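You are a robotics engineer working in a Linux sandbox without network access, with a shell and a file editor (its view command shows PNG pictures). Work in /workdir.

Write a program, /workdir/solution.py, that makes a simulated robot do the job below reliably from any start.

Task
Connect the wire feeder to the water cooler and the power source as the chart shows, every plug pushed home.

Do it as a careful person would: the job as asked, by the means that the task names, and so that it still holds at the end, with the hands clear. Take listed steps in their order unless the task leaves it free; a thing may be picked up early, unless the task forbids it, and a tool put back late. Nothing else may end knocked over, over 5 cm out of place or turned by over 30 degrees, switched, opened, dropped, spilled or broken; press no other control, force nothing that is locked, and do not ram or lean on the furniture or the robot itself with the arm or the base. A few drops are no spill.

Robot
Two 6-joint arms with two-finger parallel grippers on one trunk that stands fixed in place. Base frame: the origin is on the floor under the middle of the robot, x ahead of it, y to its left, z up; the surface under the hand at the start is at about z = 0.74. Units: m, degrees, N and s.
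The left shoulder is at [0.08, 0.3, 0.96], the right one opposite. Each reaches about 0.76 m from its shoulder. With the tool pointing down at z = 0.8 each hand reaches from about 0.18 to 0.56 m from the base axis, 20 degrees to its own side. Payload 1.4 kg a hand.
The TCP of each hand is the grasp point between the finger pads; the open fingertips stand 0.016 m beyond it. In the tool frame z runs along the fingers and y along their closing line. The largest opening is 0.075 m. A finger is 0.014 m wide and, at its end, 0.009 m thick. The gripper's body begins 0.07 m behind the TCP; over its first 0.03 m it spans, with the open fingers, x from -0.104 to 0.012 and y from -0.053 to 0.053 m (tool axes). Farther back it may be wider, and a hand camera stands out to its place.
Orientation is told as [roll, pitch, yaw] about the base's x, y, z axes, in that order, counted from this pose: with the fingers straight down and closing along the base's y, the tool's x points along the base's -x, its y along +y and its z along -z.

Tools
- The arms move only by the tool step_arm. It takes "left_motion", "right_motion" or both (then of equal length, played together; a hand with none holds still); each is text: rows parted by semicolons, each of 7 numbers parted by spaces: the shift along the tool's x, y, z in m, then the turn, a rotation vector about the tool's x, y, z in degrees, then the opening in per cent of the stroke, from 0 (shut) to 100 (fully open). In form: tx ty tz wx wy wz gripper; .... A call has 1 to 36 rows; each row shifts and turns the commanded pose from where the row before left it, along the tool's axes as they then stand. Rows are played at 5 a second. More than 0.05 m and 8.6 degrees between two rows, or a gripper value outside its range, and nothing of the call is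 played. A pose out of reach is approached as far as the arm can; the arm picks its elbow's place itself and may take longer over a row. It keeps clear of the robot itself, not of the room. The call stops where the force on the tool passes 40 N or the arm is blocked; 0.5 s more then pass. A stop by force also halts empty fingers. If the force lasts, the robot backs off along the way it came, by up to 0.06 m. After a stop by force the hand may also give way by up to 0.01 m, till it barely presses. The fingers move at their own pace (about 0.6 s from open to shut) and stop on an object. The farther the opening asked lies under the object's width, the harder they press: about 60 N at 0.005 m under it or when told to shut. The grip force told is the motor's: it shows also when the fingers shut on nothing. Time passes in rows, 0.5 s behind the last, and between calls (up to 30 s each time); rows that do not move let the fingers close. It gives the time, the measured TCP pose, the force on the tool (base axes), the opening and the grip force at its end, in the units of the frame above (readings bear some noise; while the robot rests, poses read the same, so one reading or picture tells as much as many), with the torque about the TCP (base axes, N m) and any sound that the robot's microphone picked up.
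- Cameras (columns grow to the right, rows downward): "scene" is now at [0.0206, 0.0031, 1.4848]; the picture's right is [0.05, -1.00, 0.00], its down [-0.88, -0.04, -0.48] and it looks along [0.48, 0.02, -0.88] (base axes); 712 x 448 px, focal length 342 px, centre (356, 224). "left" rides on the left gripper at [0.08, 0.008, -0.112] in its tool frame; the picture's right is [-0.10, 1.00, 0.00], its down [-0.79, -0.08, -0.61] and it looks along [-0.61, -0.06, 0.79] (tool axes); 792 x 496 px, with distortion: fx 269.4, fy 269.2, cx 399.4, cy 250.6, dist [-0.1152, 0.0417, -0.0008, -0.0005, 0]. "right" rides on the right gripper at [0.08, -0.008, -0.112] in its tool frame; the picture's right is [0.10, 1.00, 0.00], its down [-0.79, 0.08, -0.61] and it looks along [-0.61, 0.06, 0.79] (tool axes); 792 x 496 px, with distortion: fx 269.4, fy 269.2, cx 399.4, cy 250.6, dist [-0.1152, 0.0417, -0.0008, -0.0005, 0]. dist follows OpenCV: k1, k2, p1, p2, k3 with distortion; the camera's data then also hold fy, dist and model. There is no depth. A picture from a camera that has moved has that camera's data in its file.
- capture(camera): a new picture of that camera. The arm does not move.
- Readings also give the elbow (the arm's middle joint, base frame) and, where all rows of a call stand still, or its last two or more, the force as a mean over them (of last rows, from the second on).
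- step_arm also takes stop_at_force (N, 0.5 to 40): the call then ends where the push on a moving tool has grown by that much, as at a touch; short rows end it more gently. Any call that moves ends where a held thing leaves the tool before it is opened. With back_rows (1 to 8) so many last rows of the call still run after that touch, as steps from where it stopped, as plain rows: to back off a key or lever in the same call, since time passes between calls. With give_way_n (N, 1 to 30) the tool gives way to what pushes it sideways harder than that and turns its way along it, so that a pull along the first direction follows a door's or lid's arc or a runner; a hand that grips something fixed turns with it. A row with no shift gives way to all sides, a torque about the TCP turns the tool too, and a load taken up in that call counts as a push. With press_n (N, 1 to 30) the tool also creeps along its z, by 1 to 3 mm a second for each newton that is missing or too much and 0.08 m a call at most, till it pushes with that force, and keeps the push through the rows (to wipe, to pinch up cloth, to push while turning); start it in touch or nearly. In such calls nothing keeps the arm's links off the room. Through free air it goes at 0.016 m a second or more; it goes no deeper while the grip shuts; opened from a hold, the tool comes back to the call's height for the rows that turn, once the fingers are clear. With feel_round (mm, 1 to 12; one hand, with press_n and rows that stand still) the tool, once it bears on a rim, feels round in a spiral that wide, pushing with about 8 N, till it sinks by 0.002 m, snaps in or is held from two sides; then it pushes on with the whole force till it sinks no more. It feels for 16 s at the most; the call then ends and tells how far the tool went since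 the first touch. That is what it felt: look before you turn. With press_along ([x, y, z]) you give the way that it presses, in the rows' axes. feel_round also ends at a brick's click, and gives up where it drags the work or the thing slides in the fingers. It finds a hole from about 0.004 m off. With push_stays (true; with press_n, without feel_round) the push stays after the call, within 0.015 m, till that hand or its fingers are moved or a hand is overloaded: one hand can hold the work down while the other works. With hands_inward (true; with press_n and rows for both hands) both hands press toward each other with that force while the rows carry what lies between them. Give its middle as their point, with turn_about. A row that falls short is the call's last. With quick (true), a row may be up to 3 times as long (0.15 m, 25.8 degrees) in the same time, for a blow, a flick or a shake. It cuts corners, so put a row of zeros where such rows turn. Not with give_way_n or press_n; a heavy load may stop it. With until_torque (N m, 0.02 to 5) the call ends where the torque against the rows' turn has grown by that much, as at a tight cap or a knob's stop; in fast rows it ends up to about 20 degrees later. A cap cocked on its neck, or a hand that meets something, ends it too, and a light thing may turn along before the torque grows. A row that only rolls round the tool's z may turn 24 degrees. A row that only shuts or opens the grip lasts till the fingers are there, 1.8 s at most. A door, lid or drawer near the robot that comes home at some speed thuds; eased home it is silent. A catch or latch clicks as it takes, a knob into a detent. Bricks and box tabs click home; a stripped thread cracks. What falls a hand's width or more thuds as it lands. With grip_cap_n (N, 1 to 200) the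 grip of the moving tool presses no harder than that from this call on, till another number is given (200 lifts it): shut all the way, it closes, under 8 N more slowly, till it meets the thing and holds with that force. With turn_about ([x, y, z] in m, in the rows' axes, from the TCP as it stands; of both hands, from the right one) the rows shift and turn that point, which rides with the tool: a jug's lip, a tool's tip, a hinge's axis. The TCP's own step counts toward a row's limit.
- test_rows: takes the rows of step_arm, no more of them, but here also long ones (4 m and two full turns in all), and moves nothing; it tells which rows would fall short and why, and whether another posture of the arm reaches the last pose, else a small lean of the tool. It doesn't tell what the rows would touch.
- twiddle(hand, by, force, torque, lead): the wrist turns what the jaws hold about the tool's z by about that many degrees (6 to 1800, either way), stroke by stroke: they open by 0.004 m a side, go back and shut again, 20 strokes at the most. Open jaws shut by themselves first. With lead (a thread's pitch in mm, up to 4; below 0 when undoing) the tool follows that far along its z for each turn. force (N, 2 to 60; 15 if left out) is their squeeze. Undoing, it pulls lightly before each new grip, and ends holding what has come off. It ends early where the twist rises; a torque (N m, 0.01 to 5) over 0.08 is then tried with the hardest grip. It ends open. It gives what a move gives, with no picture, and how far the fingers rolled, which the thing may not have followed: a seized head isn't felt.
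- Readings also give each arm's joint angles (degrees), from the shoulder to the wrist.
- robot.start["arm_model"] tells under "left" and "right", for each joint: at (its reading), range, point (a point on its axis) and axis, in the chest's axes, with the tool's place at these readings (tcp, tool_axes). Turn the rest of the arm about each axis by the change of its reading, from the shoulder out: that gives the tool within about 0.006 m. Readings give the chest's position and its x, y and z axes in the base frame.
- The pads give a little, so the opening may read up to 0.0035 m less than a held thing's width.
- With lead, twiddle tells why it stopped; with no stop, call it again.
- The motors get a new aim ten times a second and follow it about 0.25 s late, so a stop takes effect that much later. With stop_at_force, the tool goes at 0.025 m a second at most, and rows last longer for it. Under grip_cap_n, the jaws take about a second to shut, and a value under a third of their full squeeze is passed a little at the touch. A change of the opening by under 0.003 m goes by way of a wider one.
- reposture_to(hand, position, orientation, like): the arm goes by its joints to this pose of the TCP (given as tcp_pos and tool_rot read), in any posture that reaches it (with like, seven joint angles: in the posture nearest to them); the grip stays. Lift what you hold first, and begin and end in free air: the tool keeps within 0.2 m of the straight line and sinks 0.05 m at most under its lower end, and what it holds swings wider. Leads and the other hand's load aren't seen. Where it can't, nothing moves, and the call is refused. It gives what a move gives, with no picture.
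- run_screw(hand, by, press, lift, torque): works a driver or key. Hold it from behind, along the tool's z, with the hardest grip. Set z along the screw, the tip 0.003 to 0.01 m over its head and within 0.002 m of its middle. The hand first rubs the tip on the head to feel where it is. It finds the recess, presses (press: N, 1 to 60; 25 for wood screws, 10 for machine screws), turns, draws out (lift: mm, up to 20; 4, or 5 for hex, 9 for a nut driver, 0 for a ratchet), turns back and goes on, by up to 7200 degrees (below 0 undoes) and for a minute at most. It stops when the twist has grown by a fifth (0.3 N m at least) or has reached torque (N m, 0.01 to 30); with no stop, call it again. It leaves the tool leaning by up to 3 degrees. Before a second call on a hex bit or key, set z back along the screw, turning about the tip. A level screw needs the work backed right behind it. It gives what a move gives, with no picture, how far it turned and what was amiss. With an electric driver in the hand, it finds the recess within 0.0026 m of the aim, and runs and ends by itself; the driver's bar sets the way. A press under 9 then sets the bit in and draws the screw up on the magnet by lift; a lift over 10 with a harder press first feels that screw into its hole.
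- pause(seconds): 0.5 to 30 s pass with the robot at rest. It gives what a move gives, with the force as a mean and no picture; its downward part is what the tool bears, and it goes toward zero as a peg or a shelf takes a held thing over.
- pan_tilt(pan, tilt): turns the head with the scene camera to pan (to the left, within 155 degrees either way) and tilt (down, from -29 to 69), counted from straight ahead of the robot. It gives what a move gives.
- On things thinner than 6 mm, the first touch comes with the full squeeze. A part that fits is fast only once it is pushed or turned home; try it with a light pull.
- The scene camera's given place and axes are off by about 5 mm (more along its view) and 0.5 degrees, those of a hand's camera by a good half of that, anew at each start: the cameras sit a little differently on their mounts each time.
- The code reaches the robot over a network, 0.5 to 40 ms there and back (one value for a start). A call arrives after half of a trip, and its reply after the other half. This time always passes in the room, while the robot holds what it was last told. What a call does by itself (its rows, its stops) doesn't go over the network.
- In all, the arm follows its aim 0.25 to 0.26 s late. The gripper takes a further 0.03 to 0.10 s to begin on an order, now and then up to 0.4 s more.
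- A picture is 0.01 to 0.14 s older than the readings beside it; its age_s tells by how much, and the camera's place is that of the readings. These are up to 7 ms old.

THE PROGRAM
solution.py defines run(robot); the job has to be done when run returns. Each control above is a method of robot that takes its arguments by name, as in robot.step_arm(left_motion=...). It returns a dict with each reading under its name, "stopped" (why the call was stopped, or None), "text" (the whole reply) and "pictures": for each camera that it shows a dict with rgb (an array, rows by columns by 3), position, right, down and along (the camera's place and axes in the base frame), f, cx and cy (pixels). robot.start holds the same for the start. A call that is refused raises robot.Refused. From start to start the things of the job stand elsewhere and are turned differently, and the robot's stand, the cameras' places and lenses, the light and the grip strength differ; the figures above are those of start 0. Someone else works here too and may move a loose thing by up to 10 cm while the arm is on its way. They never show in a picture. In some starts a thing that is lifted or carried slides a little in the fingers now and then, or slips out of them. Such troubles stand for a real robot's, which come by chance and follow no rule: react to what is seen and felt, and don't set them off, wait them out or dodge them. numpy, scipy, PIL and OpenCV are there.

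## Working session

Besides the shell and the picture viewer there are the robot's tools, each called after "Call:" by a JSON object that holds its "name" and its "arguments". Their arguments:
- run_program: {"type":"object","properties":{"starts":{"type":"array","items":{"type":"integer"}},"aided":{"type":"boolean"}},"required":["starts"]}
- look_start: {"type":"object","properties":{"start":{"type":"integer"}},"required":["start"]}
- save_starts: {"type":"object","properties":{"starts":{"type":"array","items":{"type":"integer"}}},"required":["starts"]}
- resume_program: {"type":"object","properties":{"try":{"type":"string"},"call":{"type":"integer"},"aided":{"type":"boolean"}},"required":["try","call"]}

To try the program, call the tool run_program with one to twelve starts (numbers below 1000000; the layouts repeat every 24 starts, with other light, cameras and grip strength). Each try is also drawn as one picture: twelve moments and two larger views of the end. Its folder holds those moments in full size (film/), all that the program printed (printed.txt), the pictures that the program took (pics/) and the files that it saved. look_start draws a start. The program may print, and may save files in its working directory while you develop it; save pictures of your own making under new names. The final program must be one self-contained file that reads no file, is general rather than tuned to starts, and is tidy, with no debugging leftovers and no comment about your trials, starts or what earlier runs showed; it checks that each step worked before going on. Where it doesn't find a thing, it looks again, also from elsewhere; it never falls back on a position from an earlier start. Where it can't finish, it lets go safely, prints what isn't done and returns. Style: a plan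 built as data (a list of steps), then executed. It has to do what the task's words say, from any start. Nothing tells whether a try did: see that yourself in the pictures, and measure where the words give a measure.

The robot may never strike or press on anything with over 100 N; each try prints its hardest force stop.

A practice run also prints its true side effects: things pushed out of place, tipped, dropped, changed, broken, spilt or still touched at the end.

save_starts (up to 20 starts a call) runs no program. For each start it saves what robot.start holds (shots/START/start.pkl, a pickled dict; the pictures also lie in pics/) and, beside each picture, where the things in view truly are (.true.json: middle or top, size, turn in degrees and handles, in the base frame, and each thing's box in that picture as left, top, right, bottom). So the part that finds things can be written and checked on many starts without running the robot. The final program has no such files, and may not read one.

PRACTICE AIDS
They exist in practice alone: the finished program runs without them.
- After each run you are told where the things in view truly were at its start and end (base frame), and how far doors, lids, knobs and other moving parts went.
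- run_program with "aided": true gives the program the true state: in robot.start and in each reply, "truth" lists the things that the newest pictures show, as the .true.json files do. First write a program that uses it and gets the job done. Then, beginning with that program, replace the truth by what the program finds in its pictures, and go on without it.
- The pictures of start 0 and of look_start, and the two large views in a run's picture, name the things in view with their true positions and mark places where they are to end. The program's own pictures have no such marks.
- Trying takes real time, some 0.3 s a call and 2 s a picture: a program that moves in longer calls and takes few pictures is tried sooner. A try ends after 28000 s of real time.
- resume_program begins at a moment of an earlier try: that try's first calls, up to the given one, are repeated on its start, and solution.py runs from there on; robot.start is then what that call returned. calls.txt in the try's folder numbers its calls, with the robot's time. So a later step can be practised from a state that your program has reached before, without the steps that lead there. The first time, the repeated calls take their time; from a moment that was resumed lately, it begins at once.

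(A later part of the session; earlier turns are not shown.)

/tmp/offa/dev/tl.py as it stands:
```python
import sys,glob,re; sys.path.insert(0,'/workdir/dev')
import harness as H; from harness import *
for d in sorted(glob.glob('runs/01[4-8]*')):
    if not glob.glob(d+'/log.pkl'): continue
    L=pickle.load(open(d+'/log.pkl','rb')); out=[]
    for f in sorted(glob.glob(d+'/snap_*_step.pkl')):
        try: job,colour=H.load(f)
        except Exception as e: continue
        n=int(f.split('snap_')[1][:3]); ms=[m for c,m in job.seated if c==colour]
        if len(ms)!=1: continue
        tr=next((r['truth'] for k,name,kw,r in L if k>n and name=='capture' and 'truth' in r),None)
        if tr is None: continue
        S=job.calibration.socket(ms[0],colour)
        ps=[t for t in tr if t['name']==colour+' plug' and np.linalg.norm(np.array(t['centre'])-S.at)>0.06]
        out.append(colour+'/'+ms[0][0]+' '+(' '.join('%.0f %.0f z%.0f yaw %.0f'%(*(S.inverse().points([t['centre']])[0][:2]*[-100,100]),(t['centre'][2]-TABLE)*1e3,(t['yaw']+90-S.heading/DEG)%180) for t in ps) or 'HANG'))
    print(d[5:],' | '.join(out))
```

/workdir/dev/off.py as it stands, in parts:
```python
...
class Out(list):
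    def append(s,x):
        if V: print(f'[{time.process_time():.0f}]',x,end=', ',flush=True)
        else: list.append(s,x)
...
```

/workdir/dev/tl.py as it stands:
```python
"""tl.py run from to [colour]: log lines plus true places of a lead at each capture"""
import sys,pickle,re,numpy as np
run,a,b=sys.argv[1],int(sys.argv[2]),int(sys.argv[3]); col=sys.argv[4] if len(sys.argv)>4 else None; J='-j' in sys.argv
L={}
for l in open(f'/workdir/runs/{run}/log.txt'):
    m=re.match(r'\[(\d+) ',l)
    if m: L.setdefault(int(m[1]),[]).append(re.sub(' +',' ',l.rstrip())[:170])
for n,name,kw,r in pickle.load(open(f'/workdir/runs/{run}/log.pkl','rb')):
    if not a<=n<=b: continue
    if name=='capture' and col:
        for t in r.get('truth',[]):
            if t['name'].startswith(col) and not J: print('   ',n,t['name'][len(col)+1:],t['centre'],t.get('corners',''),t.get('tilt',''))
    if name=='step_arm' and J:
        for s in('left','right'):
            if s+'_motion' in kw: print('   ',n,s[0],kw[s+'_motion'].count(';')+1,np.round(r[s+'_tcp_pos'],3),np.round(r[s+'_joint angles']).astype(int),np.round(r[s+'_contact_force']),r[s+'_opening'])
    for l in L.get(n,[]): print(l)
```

```bash
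cd /workdir/dev; python3 sm.py '034*' -c
```

```text
##### 034_start54
black 23s: [10] L 28/+20@87 s34 m12 0.81 hoist >L 26/-13@118 h71 dip-75 takeR18.....[-0,-0,1] (m0.89) letgo >L 23/+15@87 h43 dip-20 r-60 R 24/-25@-48 h42 r45 >R 13/+2@-3 h68 dip-60 r30 L 19/+10@87 h22 dip45 takeL43......[-2,-0,-0] (m0.82) >R 24/-25@-47 h42 r45 L 22/+12@43 h42 r-45 >L 9/-6@-0 h6 r-10 R 27/-44@-91 h7 ^0.4/-2 pushLf69 roll-10 ok x1 >R 15/-26@-8 h6 r35 ^0.2/2 pushRp97 roll45 ok x3
green 214s: [132] R 17/-41@-103 s28 m13 0.75 hoist >R 23/-50@-93 h59 dip-40 r75 >R 23/-1@-108 h67 dip-75 r150 takeL140...[-0,1,1] (m0.80) letgo >R 24/-26@-63 h42 dip-20 r45 L 23/+10@42 h42 r-45 >L 16/-17@-3 h63 dip-50 r-30 R 24/-21@-93 h19 dip60 r-15 takeR161........... >L 25/-17@-1 h62 dip-50 r-31............[0,-0,2] (m0.43) !!204 the fingers did not close on it alone; hoist >L 31/-28@-153 h60 dip-20 r90 >L 15/-24@-18 h64 dip-60 r-30 takeR209..[-0,-1,2] (m0.87) >L 23/+10@42 h42 r-45 R 25/-24@-33 h42 r45 >L 8/+4@-0 h6 R 21/-30@-61 h7 ^1.4/-1 pushLf229 ok x1 >R 13/-22@-8 h6 ^-2.1/0 pushRp253 ok x2
grey 471s: [278] R 26/-37@-100 s28 m13 0.57 hoist >R 27/-46@-93 h62 dip-60 r75 >R 28/-4@-123 h68 dip-75 takeL286.......[-1,-3,-1] (m0.68) letgo >R 24/-26@-63 h43 dip-20 r45 L 23/+11@42 h42 r-45 >L 14/-18@12 h64 dip-50 r-45 R 24/-26@-108 h21 dip45 takeR312....... >L 12/-18@3 h64 dip-50 r-44........[-11,7,1] (m0.41) >L 23/+11@42 h42 r-45 R 24/-24@-33 h42 r30 >L 8/-2@-0 h12 R 21/-38@-71 h7 ^1.6/-2 pushLf348 ok x7 >R 14/-29@-8 h12 ^8.6/-3 !!394 the plug has slid in the fingers; unplug >R 21/-38@-71 h7 POP x0 letgo >R 24/-24@-33 h42 r30 L 23/+11@42 h42 r-45 >L 14/-18@12 h64 dip-50 r-45 R 22/-20@-78 h20 dip89 takeR410............... !!427 the cable lies on the hand that holds it; hoist >L 34/-27@-153 h59 r90 >L 14/-20@-3 h65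 dip-60 r-30 takeR431...... >L 13/-22@-3 h63 dip-61 r-30.....[-8,5,3] (m0.78) >L 23/+10@42 h42 r-45 R 24/-24@-33 h42 r30 >L 8/-2@-0 h12 R 21/-38@-71 h7 ^14.9/17 !!465 the plug has slid in the fingers; letgo >L 23/+10@42 h42 r-45 R 24/-24@-33 h42 r30 >R 14/-1@-3 h64 dip-50 r15 L 21/+1@72 h22 dip75 takeL469.... !!475 the hanging plug is out of reach; hoist >R 33/+13@117 h59 r-90 >R 18/+1@12 h64 dip-50 r15 takeL478....[0,-1,-2] (m0.60) >R 24/-24@-33 h42 r30 L 23/+11@42 h42 r-45 >L 8/-2@0 h12 R 21/-38@-71 h7 ^-0.1/-0 pushLf502 ok x1 >R 14/-29@-8 h12 ^-0.9/5 pushRp529 ok x1
red 966s: [551] L 27/+33@100 s28 m13 0.85 down >L 23/+43@89 h7
blue 995s: [565] L 11/+23@63 s116 flip l-20 m7 0.63 hoist >L 19/+21@72 h47 r-75 >L 13/-14@12 h54 dip-20 r-120 takeR573....[-2,-3,2] (m0.86) letgo >L 24/+8@57 h42 r-60 R 25/-21@-33 h42 r45 >R 15/+2@-3 h63 dip-50 r30 L 23/+3@132 h27 dip75 takeL596..[-1,0,1] (m0.81) >R 25/-24@-33 h42 r45 L 23/+10@42 h42 r-45 >R 8/+7@0 h6 r10 L 26/+42@99 h7 ^-4.2/-2 pushRf616 roll10 ok x2 >L 13/+27@-2 h6 ^2.3/0 pushLc647 ok x1
red 1173s: [669] L 23/+45@87 s28 m13 0.76 hoist >L 25/+45@102 h61 dip-60 r-75 >L 22/-14@57 h67 dip-75 r-135 takeR677...[0,-1,1] (m0.84) letgo >L 22/+12@57 h43 dip-40 r-45 R 25/-24@-33 h42 r45 >R 14/+2@-3 h63 dip-50 r30 L 23/+8@102 h21 dip45 r15 takeL697....[-1,-0,1] (m0.79) >R 25/-24@-33 h42 r45 L 23/+10@42 h42 r-45 >R 8/+2@0 h12 L 26/+36@89 h7 ^-1.9/-1 pushRf721 ok x1 >L 12/+26@-2 h6 ^5.4/3 pushLc748 roll50 ok x1
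##### 034_start55
black 23s: [10] R 24/-34@-87 s34 m12 0.77 hoist >R 22/-7@-117 h71 dip-75 takeL18.......[-1,1,2] (m0.85) letgo >R 22/-25@-57 h45 dip-40 r45 L 24/+13@48 h42 r-45 >L 10/-8@33 h66 dip-40 r-60 R 16/-21@-72 h22 dip45 r15 takeR47.....[-1,-1,1] (m0.71) !!65 the fingers did not close on it alone; hoist >L 30/-26@-132 h61 r90 >L 10/-8@33 h66 dip-40 r-60 takeR72..[0,-2,1] (m0.84) >L 24/+13@48 h42 r-45 R 23/-23@-42 h42 r45 >L 9/-6@0 h6 R 22/-46@-80 h7 ^11.7/10 pushLf91 !!111  row 4 (left hand):  40 N ; x1 >L 24/+13@48 h42 r-45 R 23/-23@-42 h42 r45 >L 9/-6@-0 h6 dip10 R 22/-46@-80 h7 ^-0.5/-0 pushLf117 !!138  row 1 (left hand):  40 N ; x1 letgo >L 24/+13@48 h42 r-45 R 23/-23@-42 h42 r45 >R 12/-6@-12 h67 dip-50 r30 L 19/-2@48 h22 dip75 takeL143...[-1,0,2] (m0.78) >R 23/-23@-42 h42 r45 L 24/+13@48 h42 r-45 >L 9/-6@-0 h6 R 22/-46@-80 h7 ^1.7/1 pushLf165 ok x1 >R 9/-31@6 h6 r45 ^-0.2/-1 pushRp191 roll40 ok x2
green 358s: [220] L 12/+8@99 s28 l-20 m12 0.70 hoist >L 17/+13@78 h53 r-60 !!227  row 1 (left hand): the held thing left the tool; !!227 !! The green lead has slipped, and the left hand; [230] R 4/-40@-79 s28 l-20 m12 0.44 hoist >R 25/-50@-132 h61 dip-60 r105 >R 18/-7@-72 h66 dip-60 r135 takeL238... >R 21/-12@-71 h63 dip-61 r133...[2,5,3] (m0.80) letgo >R 23/-24@-57 h42 dip-20 r60 L 26/+12@48 h42 r-45 >L 10/-15@18 h63 dip-50 r-45 R 18/-24@-102 h23 dip30 takeR265.....[-1,0,1] (m0.85) >L 26/+12@48 h42 r-45 R 24/-22@-42 h42 r45 >L 8/+4@-0 h6 R 18/-32@-60 h7 ^1.6/-1 pushLf291 ok x1 >R 8/-27@5 h6 ^-1.7/-1 pushRp316 ok x1
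grey 556s: [339] L 20/+10@89 s28 m13 0.61 hoist >L 17/+26@93 h54 r-60 >L 19/-14@123 h68 dip-75 takeR347...[0,0,1] (m0.75) letgo >L 24/+15@63 h43 dip-20 r-45 R 23/-23@-42 h42 r45 >R 11/-3@-12 h64 dip-50 r30 L 15/+5@63 h21 dip45 r-30 takeL368... >R 21/+3@-2 h60 dip-50 r29.. !!374 the plug does not hang where it should; hoist >R 17/+11@78 h59 r-90 >R 13/-3@3 h64 dip-50 r15 takeL377.....[0,1,0] (m0.59) !!396 the fingers did not close on it alone; hoist >R 3/+3@3 h59 r90 >R 11/+0@-12 h64 dip-50 r30 takeL401..[1,-0,-0] (m0.65) >R 23/-23@-42 h42 r45 L 25/+13@48 h42 r-45 >L 8/-2@-0 h12 R 20/-40@-80 h7 ^-0.5/-1 pushLf421 ok x1 >R 7/-33@5 h12 ^3.8/6 pushRp447 !!468  row 1 (right hand):  40 N ; x1 >R 7/-33@5 h12 dip6 ^-2.6/-3 pushRp473 ok x1
red 835s: [499] L 17/+29@95 s28 m13 0.63 down >L 18/+43@90 h7
blue 860s: [513] L 13/+44@101 s28 m13 0.43 hoist >L 13/+27@78 h53 r-60 >L 20/-16@168 h67 dip-75 r135 takeR521..[0,-2,2] (m0.84) letgo >L 25/+14@63 h42 dip-20 r-45 R 24/-22@-42 h42 r45 >R 11/+1@-12 h63 dip-50 r30 L 19/+8@93 h21 dip45 takeL539.... !!545 the cable lies on the hand that holds it; hoist >R 27/+15@138 h58 r-90 >R 11/+5@3 h64 dip-60 r15 takeL548..[-1,1,2] (m0.82) >R 24/-22@-42 h42 r45 L 26/+12@48 h42 r-45 >R 8/+7@0 h6 r10 L 21/+44@90 h7 ^1.7/-1 pushRf568 roll10 ok x2 >L 7/+26@-1 h6 ^1.9/0 pushLc601 ok x1
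red 1067s: [624] L 18/+44@90 s28 m13 0.69 hoist >L 26/+52@123 h53 r-75 >L 19/-15@138 h67 dip-75 takeR632..[1,-1,2] (m0.84) letgo >L 25/+14@63 h42 dip-20 r-45 R 24/-22@-42 h42 r45 >R 13/-1@3 h63 dip-50 r15 L 18/+5@63 h21 dip45 r-30 takeL649.......[-1,-1,0] (m0.82) >R 24/-22@-42 h42 r45 L 26/+12@48 h42 r-45 >R 8/+2@0 h12 L 21/+38@80 h7 ^2.2/1 pushRf677 ok x4 >L 7/+26@-1 h6 ^1.9/-0 pushLc713 ok x1
##### 034_start56
black 23s: [10] L 24/+28@91 s34 m12 0.66 hoist >L 17/-2@105 h71 dip-75 r-150 takeR18...[1,-1,1] (m0.91) letgo >L 21/+18@60 h43 dip-20 r-45 R 22/-21@-45 h42 r45 >R 12/+1@-0 h68 dip-60 r15 L 16/+9@75 h22 dip45 r-15 takeL37.......[-2,-0,1] (m0.70) >R 22/-21@-45 h42 r45 L 21/+15@45 h42 r-45 >L 9/-6@-0 h6 R 18/-44@-59 h7 ^3.7/4 pushLf64 ok x2 >R 5/-29@-6 h6 r40 ^5.5/4 pushRp94 roll50 ok x5
green 230s: [134] L 20/+18@106 s28 flip m13 0.73 hoist >L 6/+4@45 h58 r-120 takeR142....[-2,-1,1] (m0.88) letgo >L 23/+17@90 h42 r-60 R 23/-20@-45 h42 r45 >R 9/+11@-0 h64 dip-60 r30 L 18/+13@150 h19 dip60 r-30 takeL164...[-1,-1,3] (m0.90) >R 23/-20@-45 h42 r45 L 23/+14@45 h42 r-45 !!180 there is no clear way; >R 23/-20@-45 h42 r45 L 23/+14@45 h42 r-45 !!" >R 23/-20@-45 h42 r45 L 23/+14@45 h42 r-45 !!" >R 23/-20@-45 h42 r45 L 23/+14@45 h42 r-45 !!" >R 23/-20@-45 h42 r45 L 23/+14@45 h42 r-45 !!181  row 31 (left hand):  40 N ; >R 23/-20@-45 h42 r45 L 23/+14@45 h42 r-45 !!182  row 5 (left hand):  40 N ; !!182 !! The green lead has slipped, and the right han; hoist >L 18/-23@-90 h58 r90 >L 11/-9@-0 h63 dip-50 r-15 takeR187..[-1,4,1] (m0.78) >L 23/+14@45 h42 r-45 R 23/-20@-45 h42 r45 >L 8/+4@0 h6 R 19/-32@-69 h7 ^-0.4/-2 pushLf207 ok x1 >R 3/-25@-6 h6 ^-2.9/-1 pushRp233 ok x1
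grey 476s: [252] R 18/-42@-102 s28 m13 0.58 hoist >R 25/-55@-120 h57 dip-20 r75 >R 21/-1@-135 h68 dip-75 takeL260....[-0,-1,1] (m0.79) letgo >R 22/-23@-60 h43 dip-20 r45 L 22/+15@45 h42 r-45 >L 11/-6@15 h64 dip-50 r-30 R 16/-15@-75 h21 dip45 r15 takeR283....... !!291 the cable lies on the hand that holds it; hoist >L 22/-23@-105 h59 r90 >L 11/-6@15 h64 dip-50 r-30 takeR294...[0,0,1] (m0.82) >L 22/+15@45 h42 r-45 R 22/-21@-45 h42 r45 >L 8/-2@0 h12 R 18/-38@-69 h7 ^2.0/1 pushLf315 ok x1 >R 4/-31@-7 h12 ^2.7/2 pushRp342 ok x1
red 677s: [364] L 9/+27@87 s28 r-15 m9 0.63 down >L 17/+42@91 h7
blue 704s: [378] R 31/-48@-70 s44 l-20 m7 0.46 blind !!383 the fingers did not close on it alone; [387] L 3/+34@92 s28 r-15 m9 0.44 hoist >L 13/+17@60 h59 dip-40 r-75 >L 22/-2@180 h67 dip-75 r150 takeR395..[1,-0,2] (m0.84) letgo >L 22/+16@60 h42 dip-20 r-45 R 23/-20@-45 h42 r45 >R 11/+9@15 h64 dip-60 L 16/+14@90 h21 dip45 takeL412......[-1,0,1] (m0.83) >R 23/-20@-45 h42 r45 L 23/+14@45 h42 r-45 >R 8/+7@0 h6 L 21/+43@81 h7 ^0.1/-1 pushRf440 ok x1 >L 6/+25@3 h6 ^2.0/-1 pushLc467 ok x1
red 887s: [490] L 18/+42@90 s28 m13 0.63 hoist >L 22/+48@105 h59 dip-40 r-75 >L 17/-5@75 h67 dip-75 r-120 takeR498..[-0,-0,1] (m0.84) letgo >L 22/+16@60 h42 dip-20 r-45 R 23/-20@-45 h42 r45 >R 11/+9@15 h64 dip-60 L 15/+14@75 h21 dip45 r-30 takeL517.....[-1,0,1] (m0.83) >R 23/-20@-45 h42 r45 L 23/+14@45 h42 r-45 >R 8/+2@-0 h12 L 20/+39@91 h7 ^-0.8/-1 pushRf542 ok x2 >L 6/+25@3 h6 ^-0.6/-2 pushLc570 ok x1
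##### 034_start57
black 23s: [10] L 24/+16@86 s34 flip m12 0.81 hoist >L 4/-8@27 h68 dip-40 r-135 takeR18....[-2,-2,2] (m0.84) letgo >L 17/+23@72 h43 dip-20 r-60 R 19/-16@-48 h42 r45 >R 12/+8@-3 h67 dip-50 r30 L 18/+16@72 h22 dip45 r-15 takeL41... >R 17/+4@-5 h68 dip-51 r32..[5,5,2] (m0.71) >R 19/-16@-48 h42 r45 L 17/+21@42 h42 r-45 >L 9/-6@-0 h6 R 23/-45@-82 h7 ^-1.1/-2 pushLf67 ok x1 >R 9/-27@-16 h6 r35 ^12.4/13 pushRp94 roll50 !!125 the plug did not click home; x4 >R 9/-27@-6 h6 dip9 r51 ^-1.4/-3 pushRp130 roll50 !!" x1 unplug >R 23/-45@-82 h7 POP x0 letgo >R 19/-16@-48 h42 r45 L 17/+21@42 h42 r-45 >L 9/-11@27 h68 dip-60 r-60 R 16/-15@-123 h22 dip75 r-30 takeR173..[0,-1,-0] (m0.57) !!188 the fingers did not close on it alone; !!190 there is no clear way; !!" !!" hoist >L 19/-15@-93 h61 r90 >L 10/+3@12 h67 dip-50 r-30 takeR192... !!196 the plug does not hang where it should; hoist >L 5/-1@12 h61 r-90 >L 15/-8@-33 h68 dip-60 takeR199..[1,-1,2] (m0.81) >L 18/+21@42 h42 r-45 R 19/-16@-48 h42 r45 >L 9/-6@-0 h6 R 21/-45@-72 h7 ^4.7/5 pushLf219 ok x1 >R 9/-27@-16 h6 r35 ^2.3/3 pushRp249 roll45 ok x1
green 482s: [273] L 11/+9@87 s28 flip m13 0.73 hoist >L 6/-4@12 h61 dip-20 r-105 takeR281....[-2,-1,1] (m0.72) letgo >L 19/+22@87 h42 r-60 R 20/-15@-33 h42 r45 >R 13/+13@12 h63 dip-50 r15 L 24/+14@147 h19 dip60 r-15 takeL304...[-1,-0,1] (m0.79) >R 20/-15@-33 h42 r45 L 19/+19@42 h42 r-45 >L 8/+4@0 h6 R 22/-31@-82 h7 ^0.1/-3 pushLf326 ok x1 >R 7/-23@-16 h6 ^1.0/1 pushRp350 ok x1
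grey 639s: [372] R 20/-35@-90 s28 m13 0.62 hoist >R 27/-50@-123 h57 dip-20 r75 >R 21/+9@-138 h68 dip-75 takeL381......[-0,-1,-0] (m0.80) letgo >R 19/-17@-63 h43 dip-20 r45 L 18/+20@42 h42 r-45 >L 13/-8@-3 h64 dip-50 r-30 R 21/-14@-93 h21 dip45 takeR408......[0,-0,-1] (m0.78) >L 18/+20@42 h42 r-45 R 20/-15@-33 h42 r30 >L 8/-2@-0 h12 R 20/-39@-82 h7 ^0.3/-1 pushLf436 ok x3 >R 9/-29@-16 h12 ^0.0/-1 pushRp472 roll-5 ok x1
red 840s: [497] L 17/+35@93 s28 m13 0.69 down >L 17/+44@88 h7
blue 866s: [511] L 9/+48@93 s28 flip m13 0.56 hoist >L 5/+22@57 h53 r-120 >L 5/-9@27 h64 dip-40 r-135 takeR519..[-1,-2,2] (m0.86) letgo >L 19/+22@87 h42 r-60 R 20/-15@-33 h42 r45 >R 14/+12@27 h63 dip-50 r-15 L 24/+11@147 h19 dip60 r-15 takeL537...[-1,-1,1] (m0.81) >R 20/-15@-33 h42 r45 L 19/+19@42 h42 r-45 >R 8/+7@0 h6 L 20/+45@88 h7 ^-0.4/1 pushRf559 ok x1 >L 7/+27@-3 h6 ^0.6/-1 pushLc588 ok x2
red 1040s: [614] L 17/+45@89 s28 m13 0.76 hoist >L 21/+51@102 h59 dip-40 r-75 >L 23/-5@132 h67 dip-75 takeR622..[-0,0,1] (m0.87) letgo >L 18/+21@57 h42 dip-20 r-45 R 20/-15@-33 h42 r45 >R 13/+13@12 h63 dip-50 r15 L 16/+17@57 h21 dip45 r-15 takeL641.....[-0,-0,0] (m0.83) >R 20/-15@-33 h42 r45 L 19/+19@42 h42 r-45 >R 8/+2@-0 h12 L 20/+39@78 h7 ^0.5/1 pushRf666 ok x1 >L 7/+27@-3 h6 ^0.4/-1 pushLc695 ok x1
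##### 034_start58
black 24s: [10] R 23/-39@-88 s34 m12 0.87 hoist >R 13/+3@-90 h70 dip-60 r165 THUD takeL18....[-0,0,1] (m0.88) letgo >R 21/-14@-60 h43 dip-20 r45 L 22/+25@45 h42 r-45 >L 11/+9@15 h67 dip-50 r-30 R 19/-1@-90 h22 dip45 r-15 takeR41.............[-2,-0,2] (m0.88) >L 22/+25@45 h42 r-45 R 22/-11@-45 h42 r45 >L 9/-6@-0 h6 r-15 R 20/-46@-80 h7 ^7.5/4 pushLf70 roll-20 ok x1 >R 6/-29@-2 h6 r40 ^3.6/4 pushRp100 roll50 ok x1
green 208s: [123] L 10/+15@94 s28 flip r15 m9 0.78 hoist >L 7/+11@30 h61 dip-20 r-120 takeR130.....[-2,-3,3] (m0.87) letgo >L 23/+26@90 h42 r-60 R 23/-10@-45 h42 r45 >R 10/+8@-0 h63 dip-50 r15 L 22/+8@180 h19 dip60 r30 takeL155...[-1,-0,1] (m0.81) >R 23/-10@-45 h42 r45 L 23/+24@45 h42 r-45 >L 8/+4@-0 h6 R 20/-32@-70 h7 ^-4.9/-3 pushLf177 ok x1 >R 5/-25@-2 h6 ^-2.4/-2 pushRp202 ok x1
grey 369s: [223] L 18/+23@92 s28 m13 0.50 hoist >L 20/+4@105 h68 dip-75 r-150 takeR231.....[0,1,1] (m0.80) letgo >L 23/+27@90 h43 dip-20 r-60 R 22/-11@-45 h42 r45 >R 11/+11@-0 h64 dip-50 r15 L 17/+17@75 h21 dip45 r-15 takeL256........[0,-1,-0] (m0.70) >R 22/-11@-45 h42 r45 L 22/+25@45 h42 r-45 >L 8/-2@-0 h12 R 18/-40@-80 h7 ^-0.0/1 pushLf287 roll-5 ok x1 >R 4/-31@-2 h12 ^0.8/1 pushRp312 ok x1
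red 547s: [341] NOHOLD !!341 the red lead is not in view and in reach; [348] NOHOLD !!" [355] NOHOLD !!"
blue 603s: [356] L 3/+13@77 s44 flip l20 r30 m-8 0.54 high6 hoist >L 7/+21@60 h53 r-120 THUD !!363  row 7 (left hand): the held thing left the tool; !!363 !! The blue lead has slipped, and the left hand ; [366] L 1/+18@72 s44 flip r30 m-5 0.58 hoist >L 11/+24@75 h53 r-75 >L 7/+3@30 h63 dip-40 r-135 takeR374..[-1,-2,2] (m0.86) letgo >L 23/+25@90 h42 r-60 R 23/-10@-45 h42 r45 >R 10/+8@-0 h63 dip-50 r15 L 20/+11@135 h21 dip60 takeL392...[-1,0,1] (m0.82) >R 23/-10@-45 h42 r45 L 23/+24@45 h42 r-45 >R 8/+7@0 h6 L 20/+44@80 h7 ^1.1/-0 pushRf414 ok x4 >L 6/+27@-0 h6 ^1.1/-1 pushLc451 ok x1
red 808s: [481] NOHOLD !!481 the red lead is not in view and in reach; [488] NOHOLD !!"
red 845s: [495] NOHOLD !!" [502] NOHOLD !!" !!502 the red lead is not in OUT of the feeder.; !!502 the red lead is not in IN of the cooler.;
##### 034_start59
black 23s: [10] L 26/+17@89 s34 flip m12 0.87 hoist >L 10/+4@27 h68 dip-40 r-135 takeR18......[-1,-2,3] (m0.82) letgo >L 23/+29@87 h42 r-60 R 24/-11@-48 h42 r45 >R 7/+13@-33 h67 dip-50 r60 L 18/+20@147 h20 dip60 r-30 takeL45.....[-1,1,0] (m0.82) >R 24/-11@-48 h42 r45 L 22/+26@42 h42 r-45 >L 9/-6@0 h6 r-15 R 23/-45@-81 h7 ^5.0/-0 pushLf67 roll-15 ok x1 >R 11/-27@-6 h6 r35 ^-5.3/2 pushRp96 roll45 ok x1
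green 200s: [123] L 3/+19@84 s28 flip r30 m-1 0.73 high5 !!129 !! The green lead has slipped, and the left hand; [132] L 5/+8@78 s152 flip l-20 r15 m1 0.82 hoist >L 10/+8@42 h49 r-90 takeR139........[1,-2,1] (m0.87) letgo >L 24/+21@57 h42 r-60 R 25/-6@-33 h42 r45 >R 9/+19@12 h64 dip-60 r15 L 14/+17@-153 h31 dip89 takeL171..[-2,-0,2] (m0.83) >R 25/-9@-48 h42 r45 L 24/+25@27 h42 r-45 !!186 there is no clear way; >R 25/-9@-48 h42 r45 L 24/+25@27 h42 r-45 !!" >R 25/-9@-48 h42 r45 L 24/+25@27 h42 r-30 !!" >R 25/-9@-48 h42 r45 L 24/+25@27 h42 r-45 !!187  row 30 (right hand):  41 N ; >R 25/-9@-48 h42 r45 L 24/+25@27 h42 r-45 !!188  row 5 (right hand):  47 N ; >R 25/-9@-48 h42 r45 L 24/+25@27 h42 r-45 !!189  row 5 (right hand):  43 N ; !!189 !! The green lead is caught, and the right hand ; !!189 !! The green lead is caught, and the left hand g; THUD, THUD [194] L 5/+46@90 s28 m13 0.87 hoist >L 20/-4@162 h67 dip-75 r135 takeR202..[-0,2,4] (m0.80) letgo >L 23/+27@57 h42 dip-20 r-45 R 25/-9@-48 h42 r45 !!218  row 30 (right hand):  40 N ; letgo >L 23/+27@57 h42 dip-20 r-45 R 25/-9@-48 h42 r45 !!219  row 4 (right hand):  40 N ; letgo >L 23/+27@57 h42 dip-20 r-45 R 25/-9@-48 h42 r45 THUD !!220  row 5 (left hand): the held thing left the tool; !!220 !! The green lead is caught, and the left hand g; !!220 !! The green lead is caught, and the right hand ; THUD [225] L 16/+7@52 s80 m10 0.83 hoist >L 19/-4@162 h61 dip-75 takeR232........[-1,0,0] (m0.05) !!256 the plug does not hang still; !!257 there is no clear way; !!" !!" hoist >L 18/-2@117 h61 dip-75 takeR258.........[-2,1,1] (m-0.34) !!284 the plug does not hang still; hoist >L 20/+1@87 h61 dip-75 r-120 takeR287.....[-2,-0,2] (m0.83) letgo >L 24/+24@57 h42 dip-20 r-45 R 25/-8@-33 h42 r45 >R 9/+19@12 h64 dip-60 r15 L 15/+22@102 h25 dip45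 r15 takeL311..........[0,-1,2] (m0.85) >R 25/-9@-48 h42 r45 L 24/+25@27 h42 r-45 !!340 there is no clear way; >R 25/-9@-48 h42 r45 L 24/+25@27 h42 r-30 !!" >R 25/-9@-48 h42 r45 L 24/+25@27 h42 r-45 !!" >R 25/-9@-48 h42 r45 L 24/+25@27 h42 r-45 !!" letgo >R 25/-9@-48 h42 r45 L 24/+25@27 h42 r-45 !!" letgo >R 25/-9@-48 h42 r45 L 24/+25@27 h42 r-45 !!" letgo >R 25/-9@-48 h42 r45 L 24/+25@27 h42 r-45 >L 13/-2@-3 h63 dip-50 r-30 R 19/-2@-33 h21 dip75 r30 !!342  row 11 (left hand): the arm was blocked; the co; letgo >R 25/-9@-48 h42 r45 L 24/+25@27 h42 r-45 >R 11/+17@-3 h64 dip-60 r15 L 16/+17@177 h21 dip89 !!344 the right arm fell short; THUD, THUD
grey 753s: [349] R 24/-35@-97 s28 m13 0.64 hoist >R 26/-52@-123 h57 dip-20 r90 >R 18/+14@-123 h68 dip-75 takeL357...[-1,0,-0] (m0.72) letgo >R 24/-12@-63 h43 dip-20 r45 L 23/+25@27 h42 r-30 >L 13/-2@-3 h64 dip-50 r-30 R 22/-8@-108 h21 dip45 r-15 takeR378......[1,0,-0] (m0.72) >L 23/+25@27 h42 r-30 R 25/-10@-48 h42 r45 >L 8/-2@0 h12 R 21/-39@-82 h7 ^3.4/1 pushLf406 ok x1 >R 10/-29@-6 h12 ^4.4/0 pushRp433 roll-5 ok x1
red 928s: [458] L 15/+29@95 s28 m13 0.77 down >L 17/+46@88 h7
blue 955s: [472] L -2/+42@83 s44 l-20 m11 0.61 hoist >L 23/+4@117 h64 dip-60 r-165 takeR480...[1,-1,1] (m0.85) letgo >L 24/+26@72 h42 r-45 R 25/-9@-48 h42 r45 >R 11/+17@-3 h64 dip-60 r15 L 16/+24@87 h23 dip30 r-15 takeL500........ !!517 the cable lies on the hand that holds it; hoist >R 24/+28@132 h58 r-90 >R 9/+19@12 h64 dip-60 r15 takeL520 !!520 there is no clear way; hoist >R 2/+16@-18 h58 r90 >R 9/+18@-18 h63 dip-50 r45 takeL522..[-1,2,1] (m0.77) >R 25/-9@-48 h42 r45 L 24/+25@27 h42 r-30 >R 8/+7@-0 h6 L 18/+45@78 h7 ^-1.8/-2 pushRf542 ok x1 >L 7/+27@-3 h6 ^3.0/1 pushLc567 ok x1
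red 1188s: [591] L 17/+47@91 s28 m13 0.79 hoist >L 16/+40@27 h62 dip-75 r-45 >L 21/+2@102 h67 dip-75 r-135 takeR599...[-0,-0,0] (m0.87) letgo >L 23/+27@57 h42 dip-20 r-45 R 25/-9@-48 h42 r45 >R 9/+19@12 h64 dip-60 r15 L 15/+23@102 h21 dip45 r15 takeL619..........[-1,-0,1] (m-0.24) !!645 the plug does not hang still; hoist >R 24/+28@132 h58 r-90 >R 9/+19@12 h64 dip-60 r15 takeL649 !!649 there is no clear way; hoist >R 4/+16@-18 h58 r90 >R 13/+22@12 h64 dip-60 r15 takeL651..[-0,-0,-0] (m0.80)
```

View /workdir/runs/034_start58/film.png

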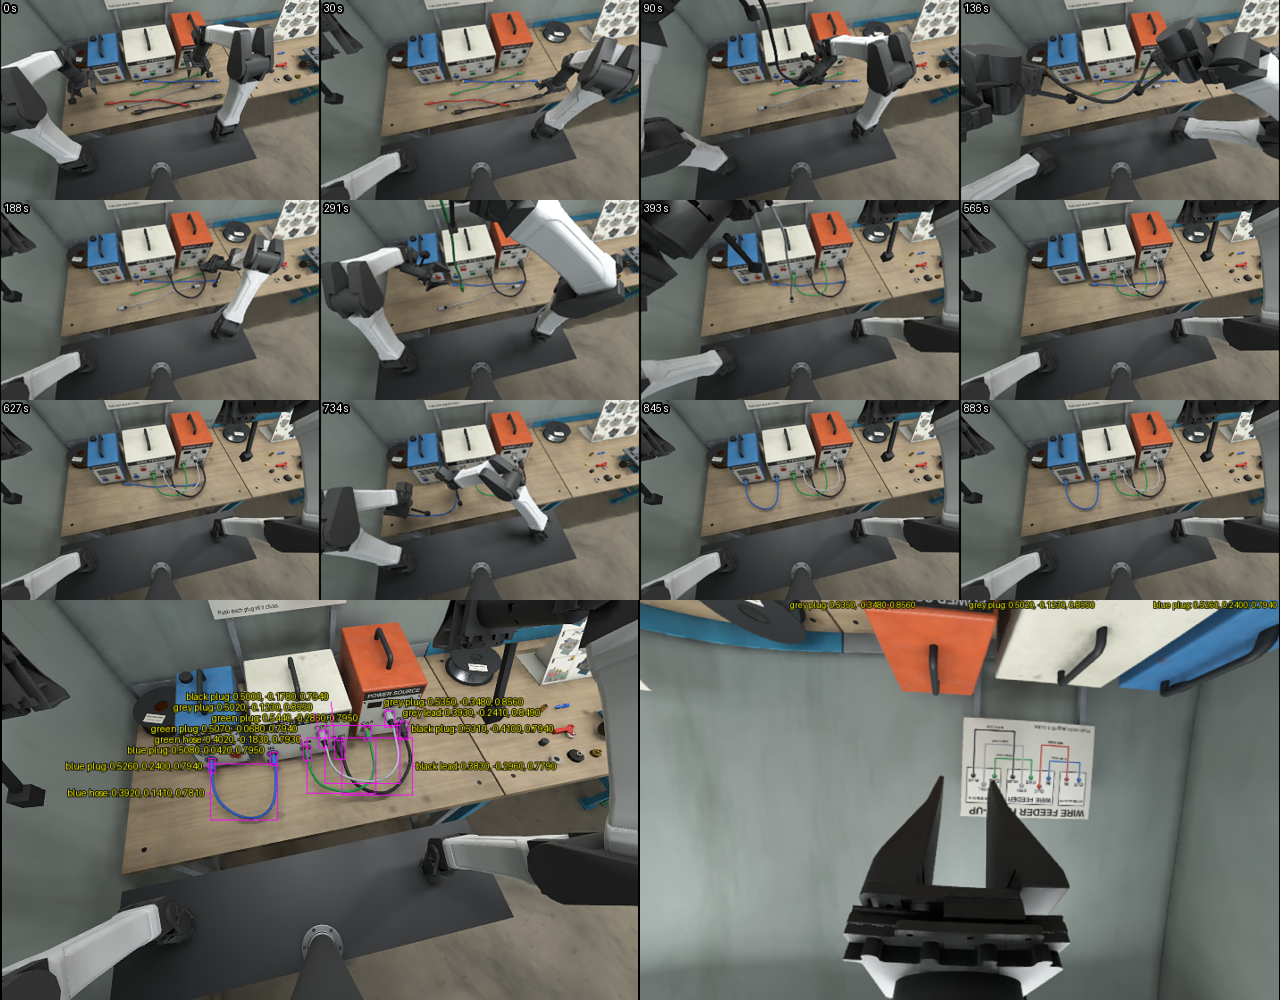

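```bash
cd /workdir/dev; python3 tl.py 034_start58 8 22 -j | cut -c1-200; ls ../runs/034_start58/pics | head -20; cat mc.py; cat rid.py
```

```text
    9 r 10 [ 0.375 -0.302  1.205] [  0 -15   0  78  62  90   0] [-1.  0. -2.] 0.0748
[9 24s] arms ['left', 'right'] mounted {'right', 'left'}
[9 24s] == black real 32
[10 24s] hold R 23/-39@-88 s34 l0 r0 m12 match 0.87 T(4 0.8 0.0) tilt 90
    11 r 15 [ 0.285 -0.434  0.825] [-37  17   0 123  43  91  48] [-2.  1. -0.] 0.0391
[12 30s] look right False drift [ 0. -0. 0.] [0. 0. 0.] [ 0.1 0.5 0.6 -2.6 0.6 -2.8]
[12 30s] aimed [0. 0.5] -1.8
    13 r 3 [ 0.286 -0.444  0.796] [-39  22   0 124  37  91  48] [ 0. -0.  0.] 0.0391
    14 r 8 [ 0.286 -0.452  0.76 ] [-40  29   0 125  29  91  47] [0. 0. 1.] 0.0391
    15 r 2 [ 0.286 -0.452  0.759] [-40  29   0 125  28  91  47] [ 1. -0.  2.] 0.0244
[15 36s] shut 0.0244 F [ 1.3 -0.4 2.5] tool err [ 1.3 -0.8 0.2] [-0.2 -0. 0.3]
    16 r 3 [ 0.287 -0.44   0.823] [-38  17   0 123  42  92  49] [ 2. -3. -2.] 0.0244
[16 37s] hoist R
[16 37s] carry R 13/+3@-90 h70 dip-60 r165
    17 r 36 [ 0.383 -0.132  1.292] [  9 -26   0 111  -7  58  44] [-1. -0. -5.] 0.0244
[17 47s] | heard: thud
    18 r 11 [ 0.408 -0.043  1.433] [ 18   4   0  70 -24  44  41] [-2. -0. -4.] 0.0244
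[18 50s] take L
    19 l 21 [0.411 0.139 0.979] [-1 33  0 95 70 26 74] [2. 1. 0.] 0.075
[20 55s] fit 1 m0.94 moved [-6.1 17.7 2.9] [-0.3 1.5] tilt 1.6 b1.1 T(-4 0.5 4.0) tilt 3
[22 58s] fit 1 m0.93 moved [ -9.5 -20.3 18.4] [-5.5 -1.5] tilt 5.9 b1.8 T(5 0.6 5.9) tilt 6
000_left.json
000_left.png
000_right.json
000_right.png
000_scene.json
000_scene.png
004_scene.json
004_scene.png
006_left.json
006_left.png
010_right.json
010_right.png
013_scene.json
013_scene.png
016_right.json
016_right.png
027_left.json
027_left.png
029_left.json
029_left.png
"""mc.py run start:call ... : montage of the pictures taken at those calls (or the last before)"""
from fv import *
T=[]; A=[a for a in sys.argv[1:] if a[0]!='-']; full='-w' in sys.argv
for a in A[1:]:
    s,n=a.split(':'); P=pics(f'{A[0]}_start{s}'); k=max(k for k in P if k<=int(n)); im=cv2.imread(P[k][0])
    if 'scene' in P[k][0]: im=cv2.resize(im[90:350,160:550],(600,400),interpolation=cv2.INTER_CUBIC)
    elif full: im=cv2.resize(im,(600,400),interpolation=cv2.INTER_AREA)
    else: im=im[:400,96:696].copy()
    cv2.putText(im,f'{s}:{k}',(5,22),0,0.7,(0,255,255),2); T.append(im)
while len(T)%3: T.append(0*T[0])
cv2.imwrite('/workdir/dev/g.png',np.vstack([np.hstack(T[i:i+3]) for i in range(0,len(T),3)]))
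import sys,pickle; sys.path.insert(0,'/workdir/dev')
from sol import *
for n in map(int,sys.argv[1:]):
    class R: pass
    r=R(); r.start=pickle.load(open(f'/workdir/shots/{n}/start.pkl','rb')); job=Job(r); b=Bench(job.look('scene',r.start['pictures']['scene']),job.calibration)
    C={}
    for c,l in LEADS.items():
        e=b.ends(l)[:2]
        if e: C[c]=np.vstack([x.course for x in e])
    out=[]
    for u in C:
        for l in C:
            if u!=l and b.lies_on(LEADS[u],C[u],LEADS[l],C[l]):
                x=C[u][distances(C[u][:,:2],C[l][:,:2]).min(1)<0.004]; out.append(f'{u}>{l}({(b.shows(LEADS[u].look,x)-b.shows(LEADS[l].look,x)).mean():.1f})')
    print(n,len(C),*out,flush=True)
```

```bash
cd /workdir/dev; cat > allscene.py <<'E'
import cv2,numpy as np,sys
T=[]
for n in sys.argv[1:]:
    im=cv2.imread(f'/workdir/shots/{n}/pics/000_scene.png')[120:330,130:560]; im=cv2.resize(im,None,fx=1.4,fy=1.4,interpolation=cv2.INTER_CUBIC); cv2.putText(im,n,(5,22),0,0.7,(0,255,255),2); T.append(im)
while len(T)%3: T.append(0*T[0])
cv2.imwrite('g.png',np.vstack([np.hstack(T[i:i+3]) for i in range(0,len(T),3)]))
E
python3 allscene.py 0 3 4 5 6 8 10 11 15 16 22 14; cp g.png g1.png; python3 mc.py 034 58:10 58:12 58:123
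```

```text
(no output)
```

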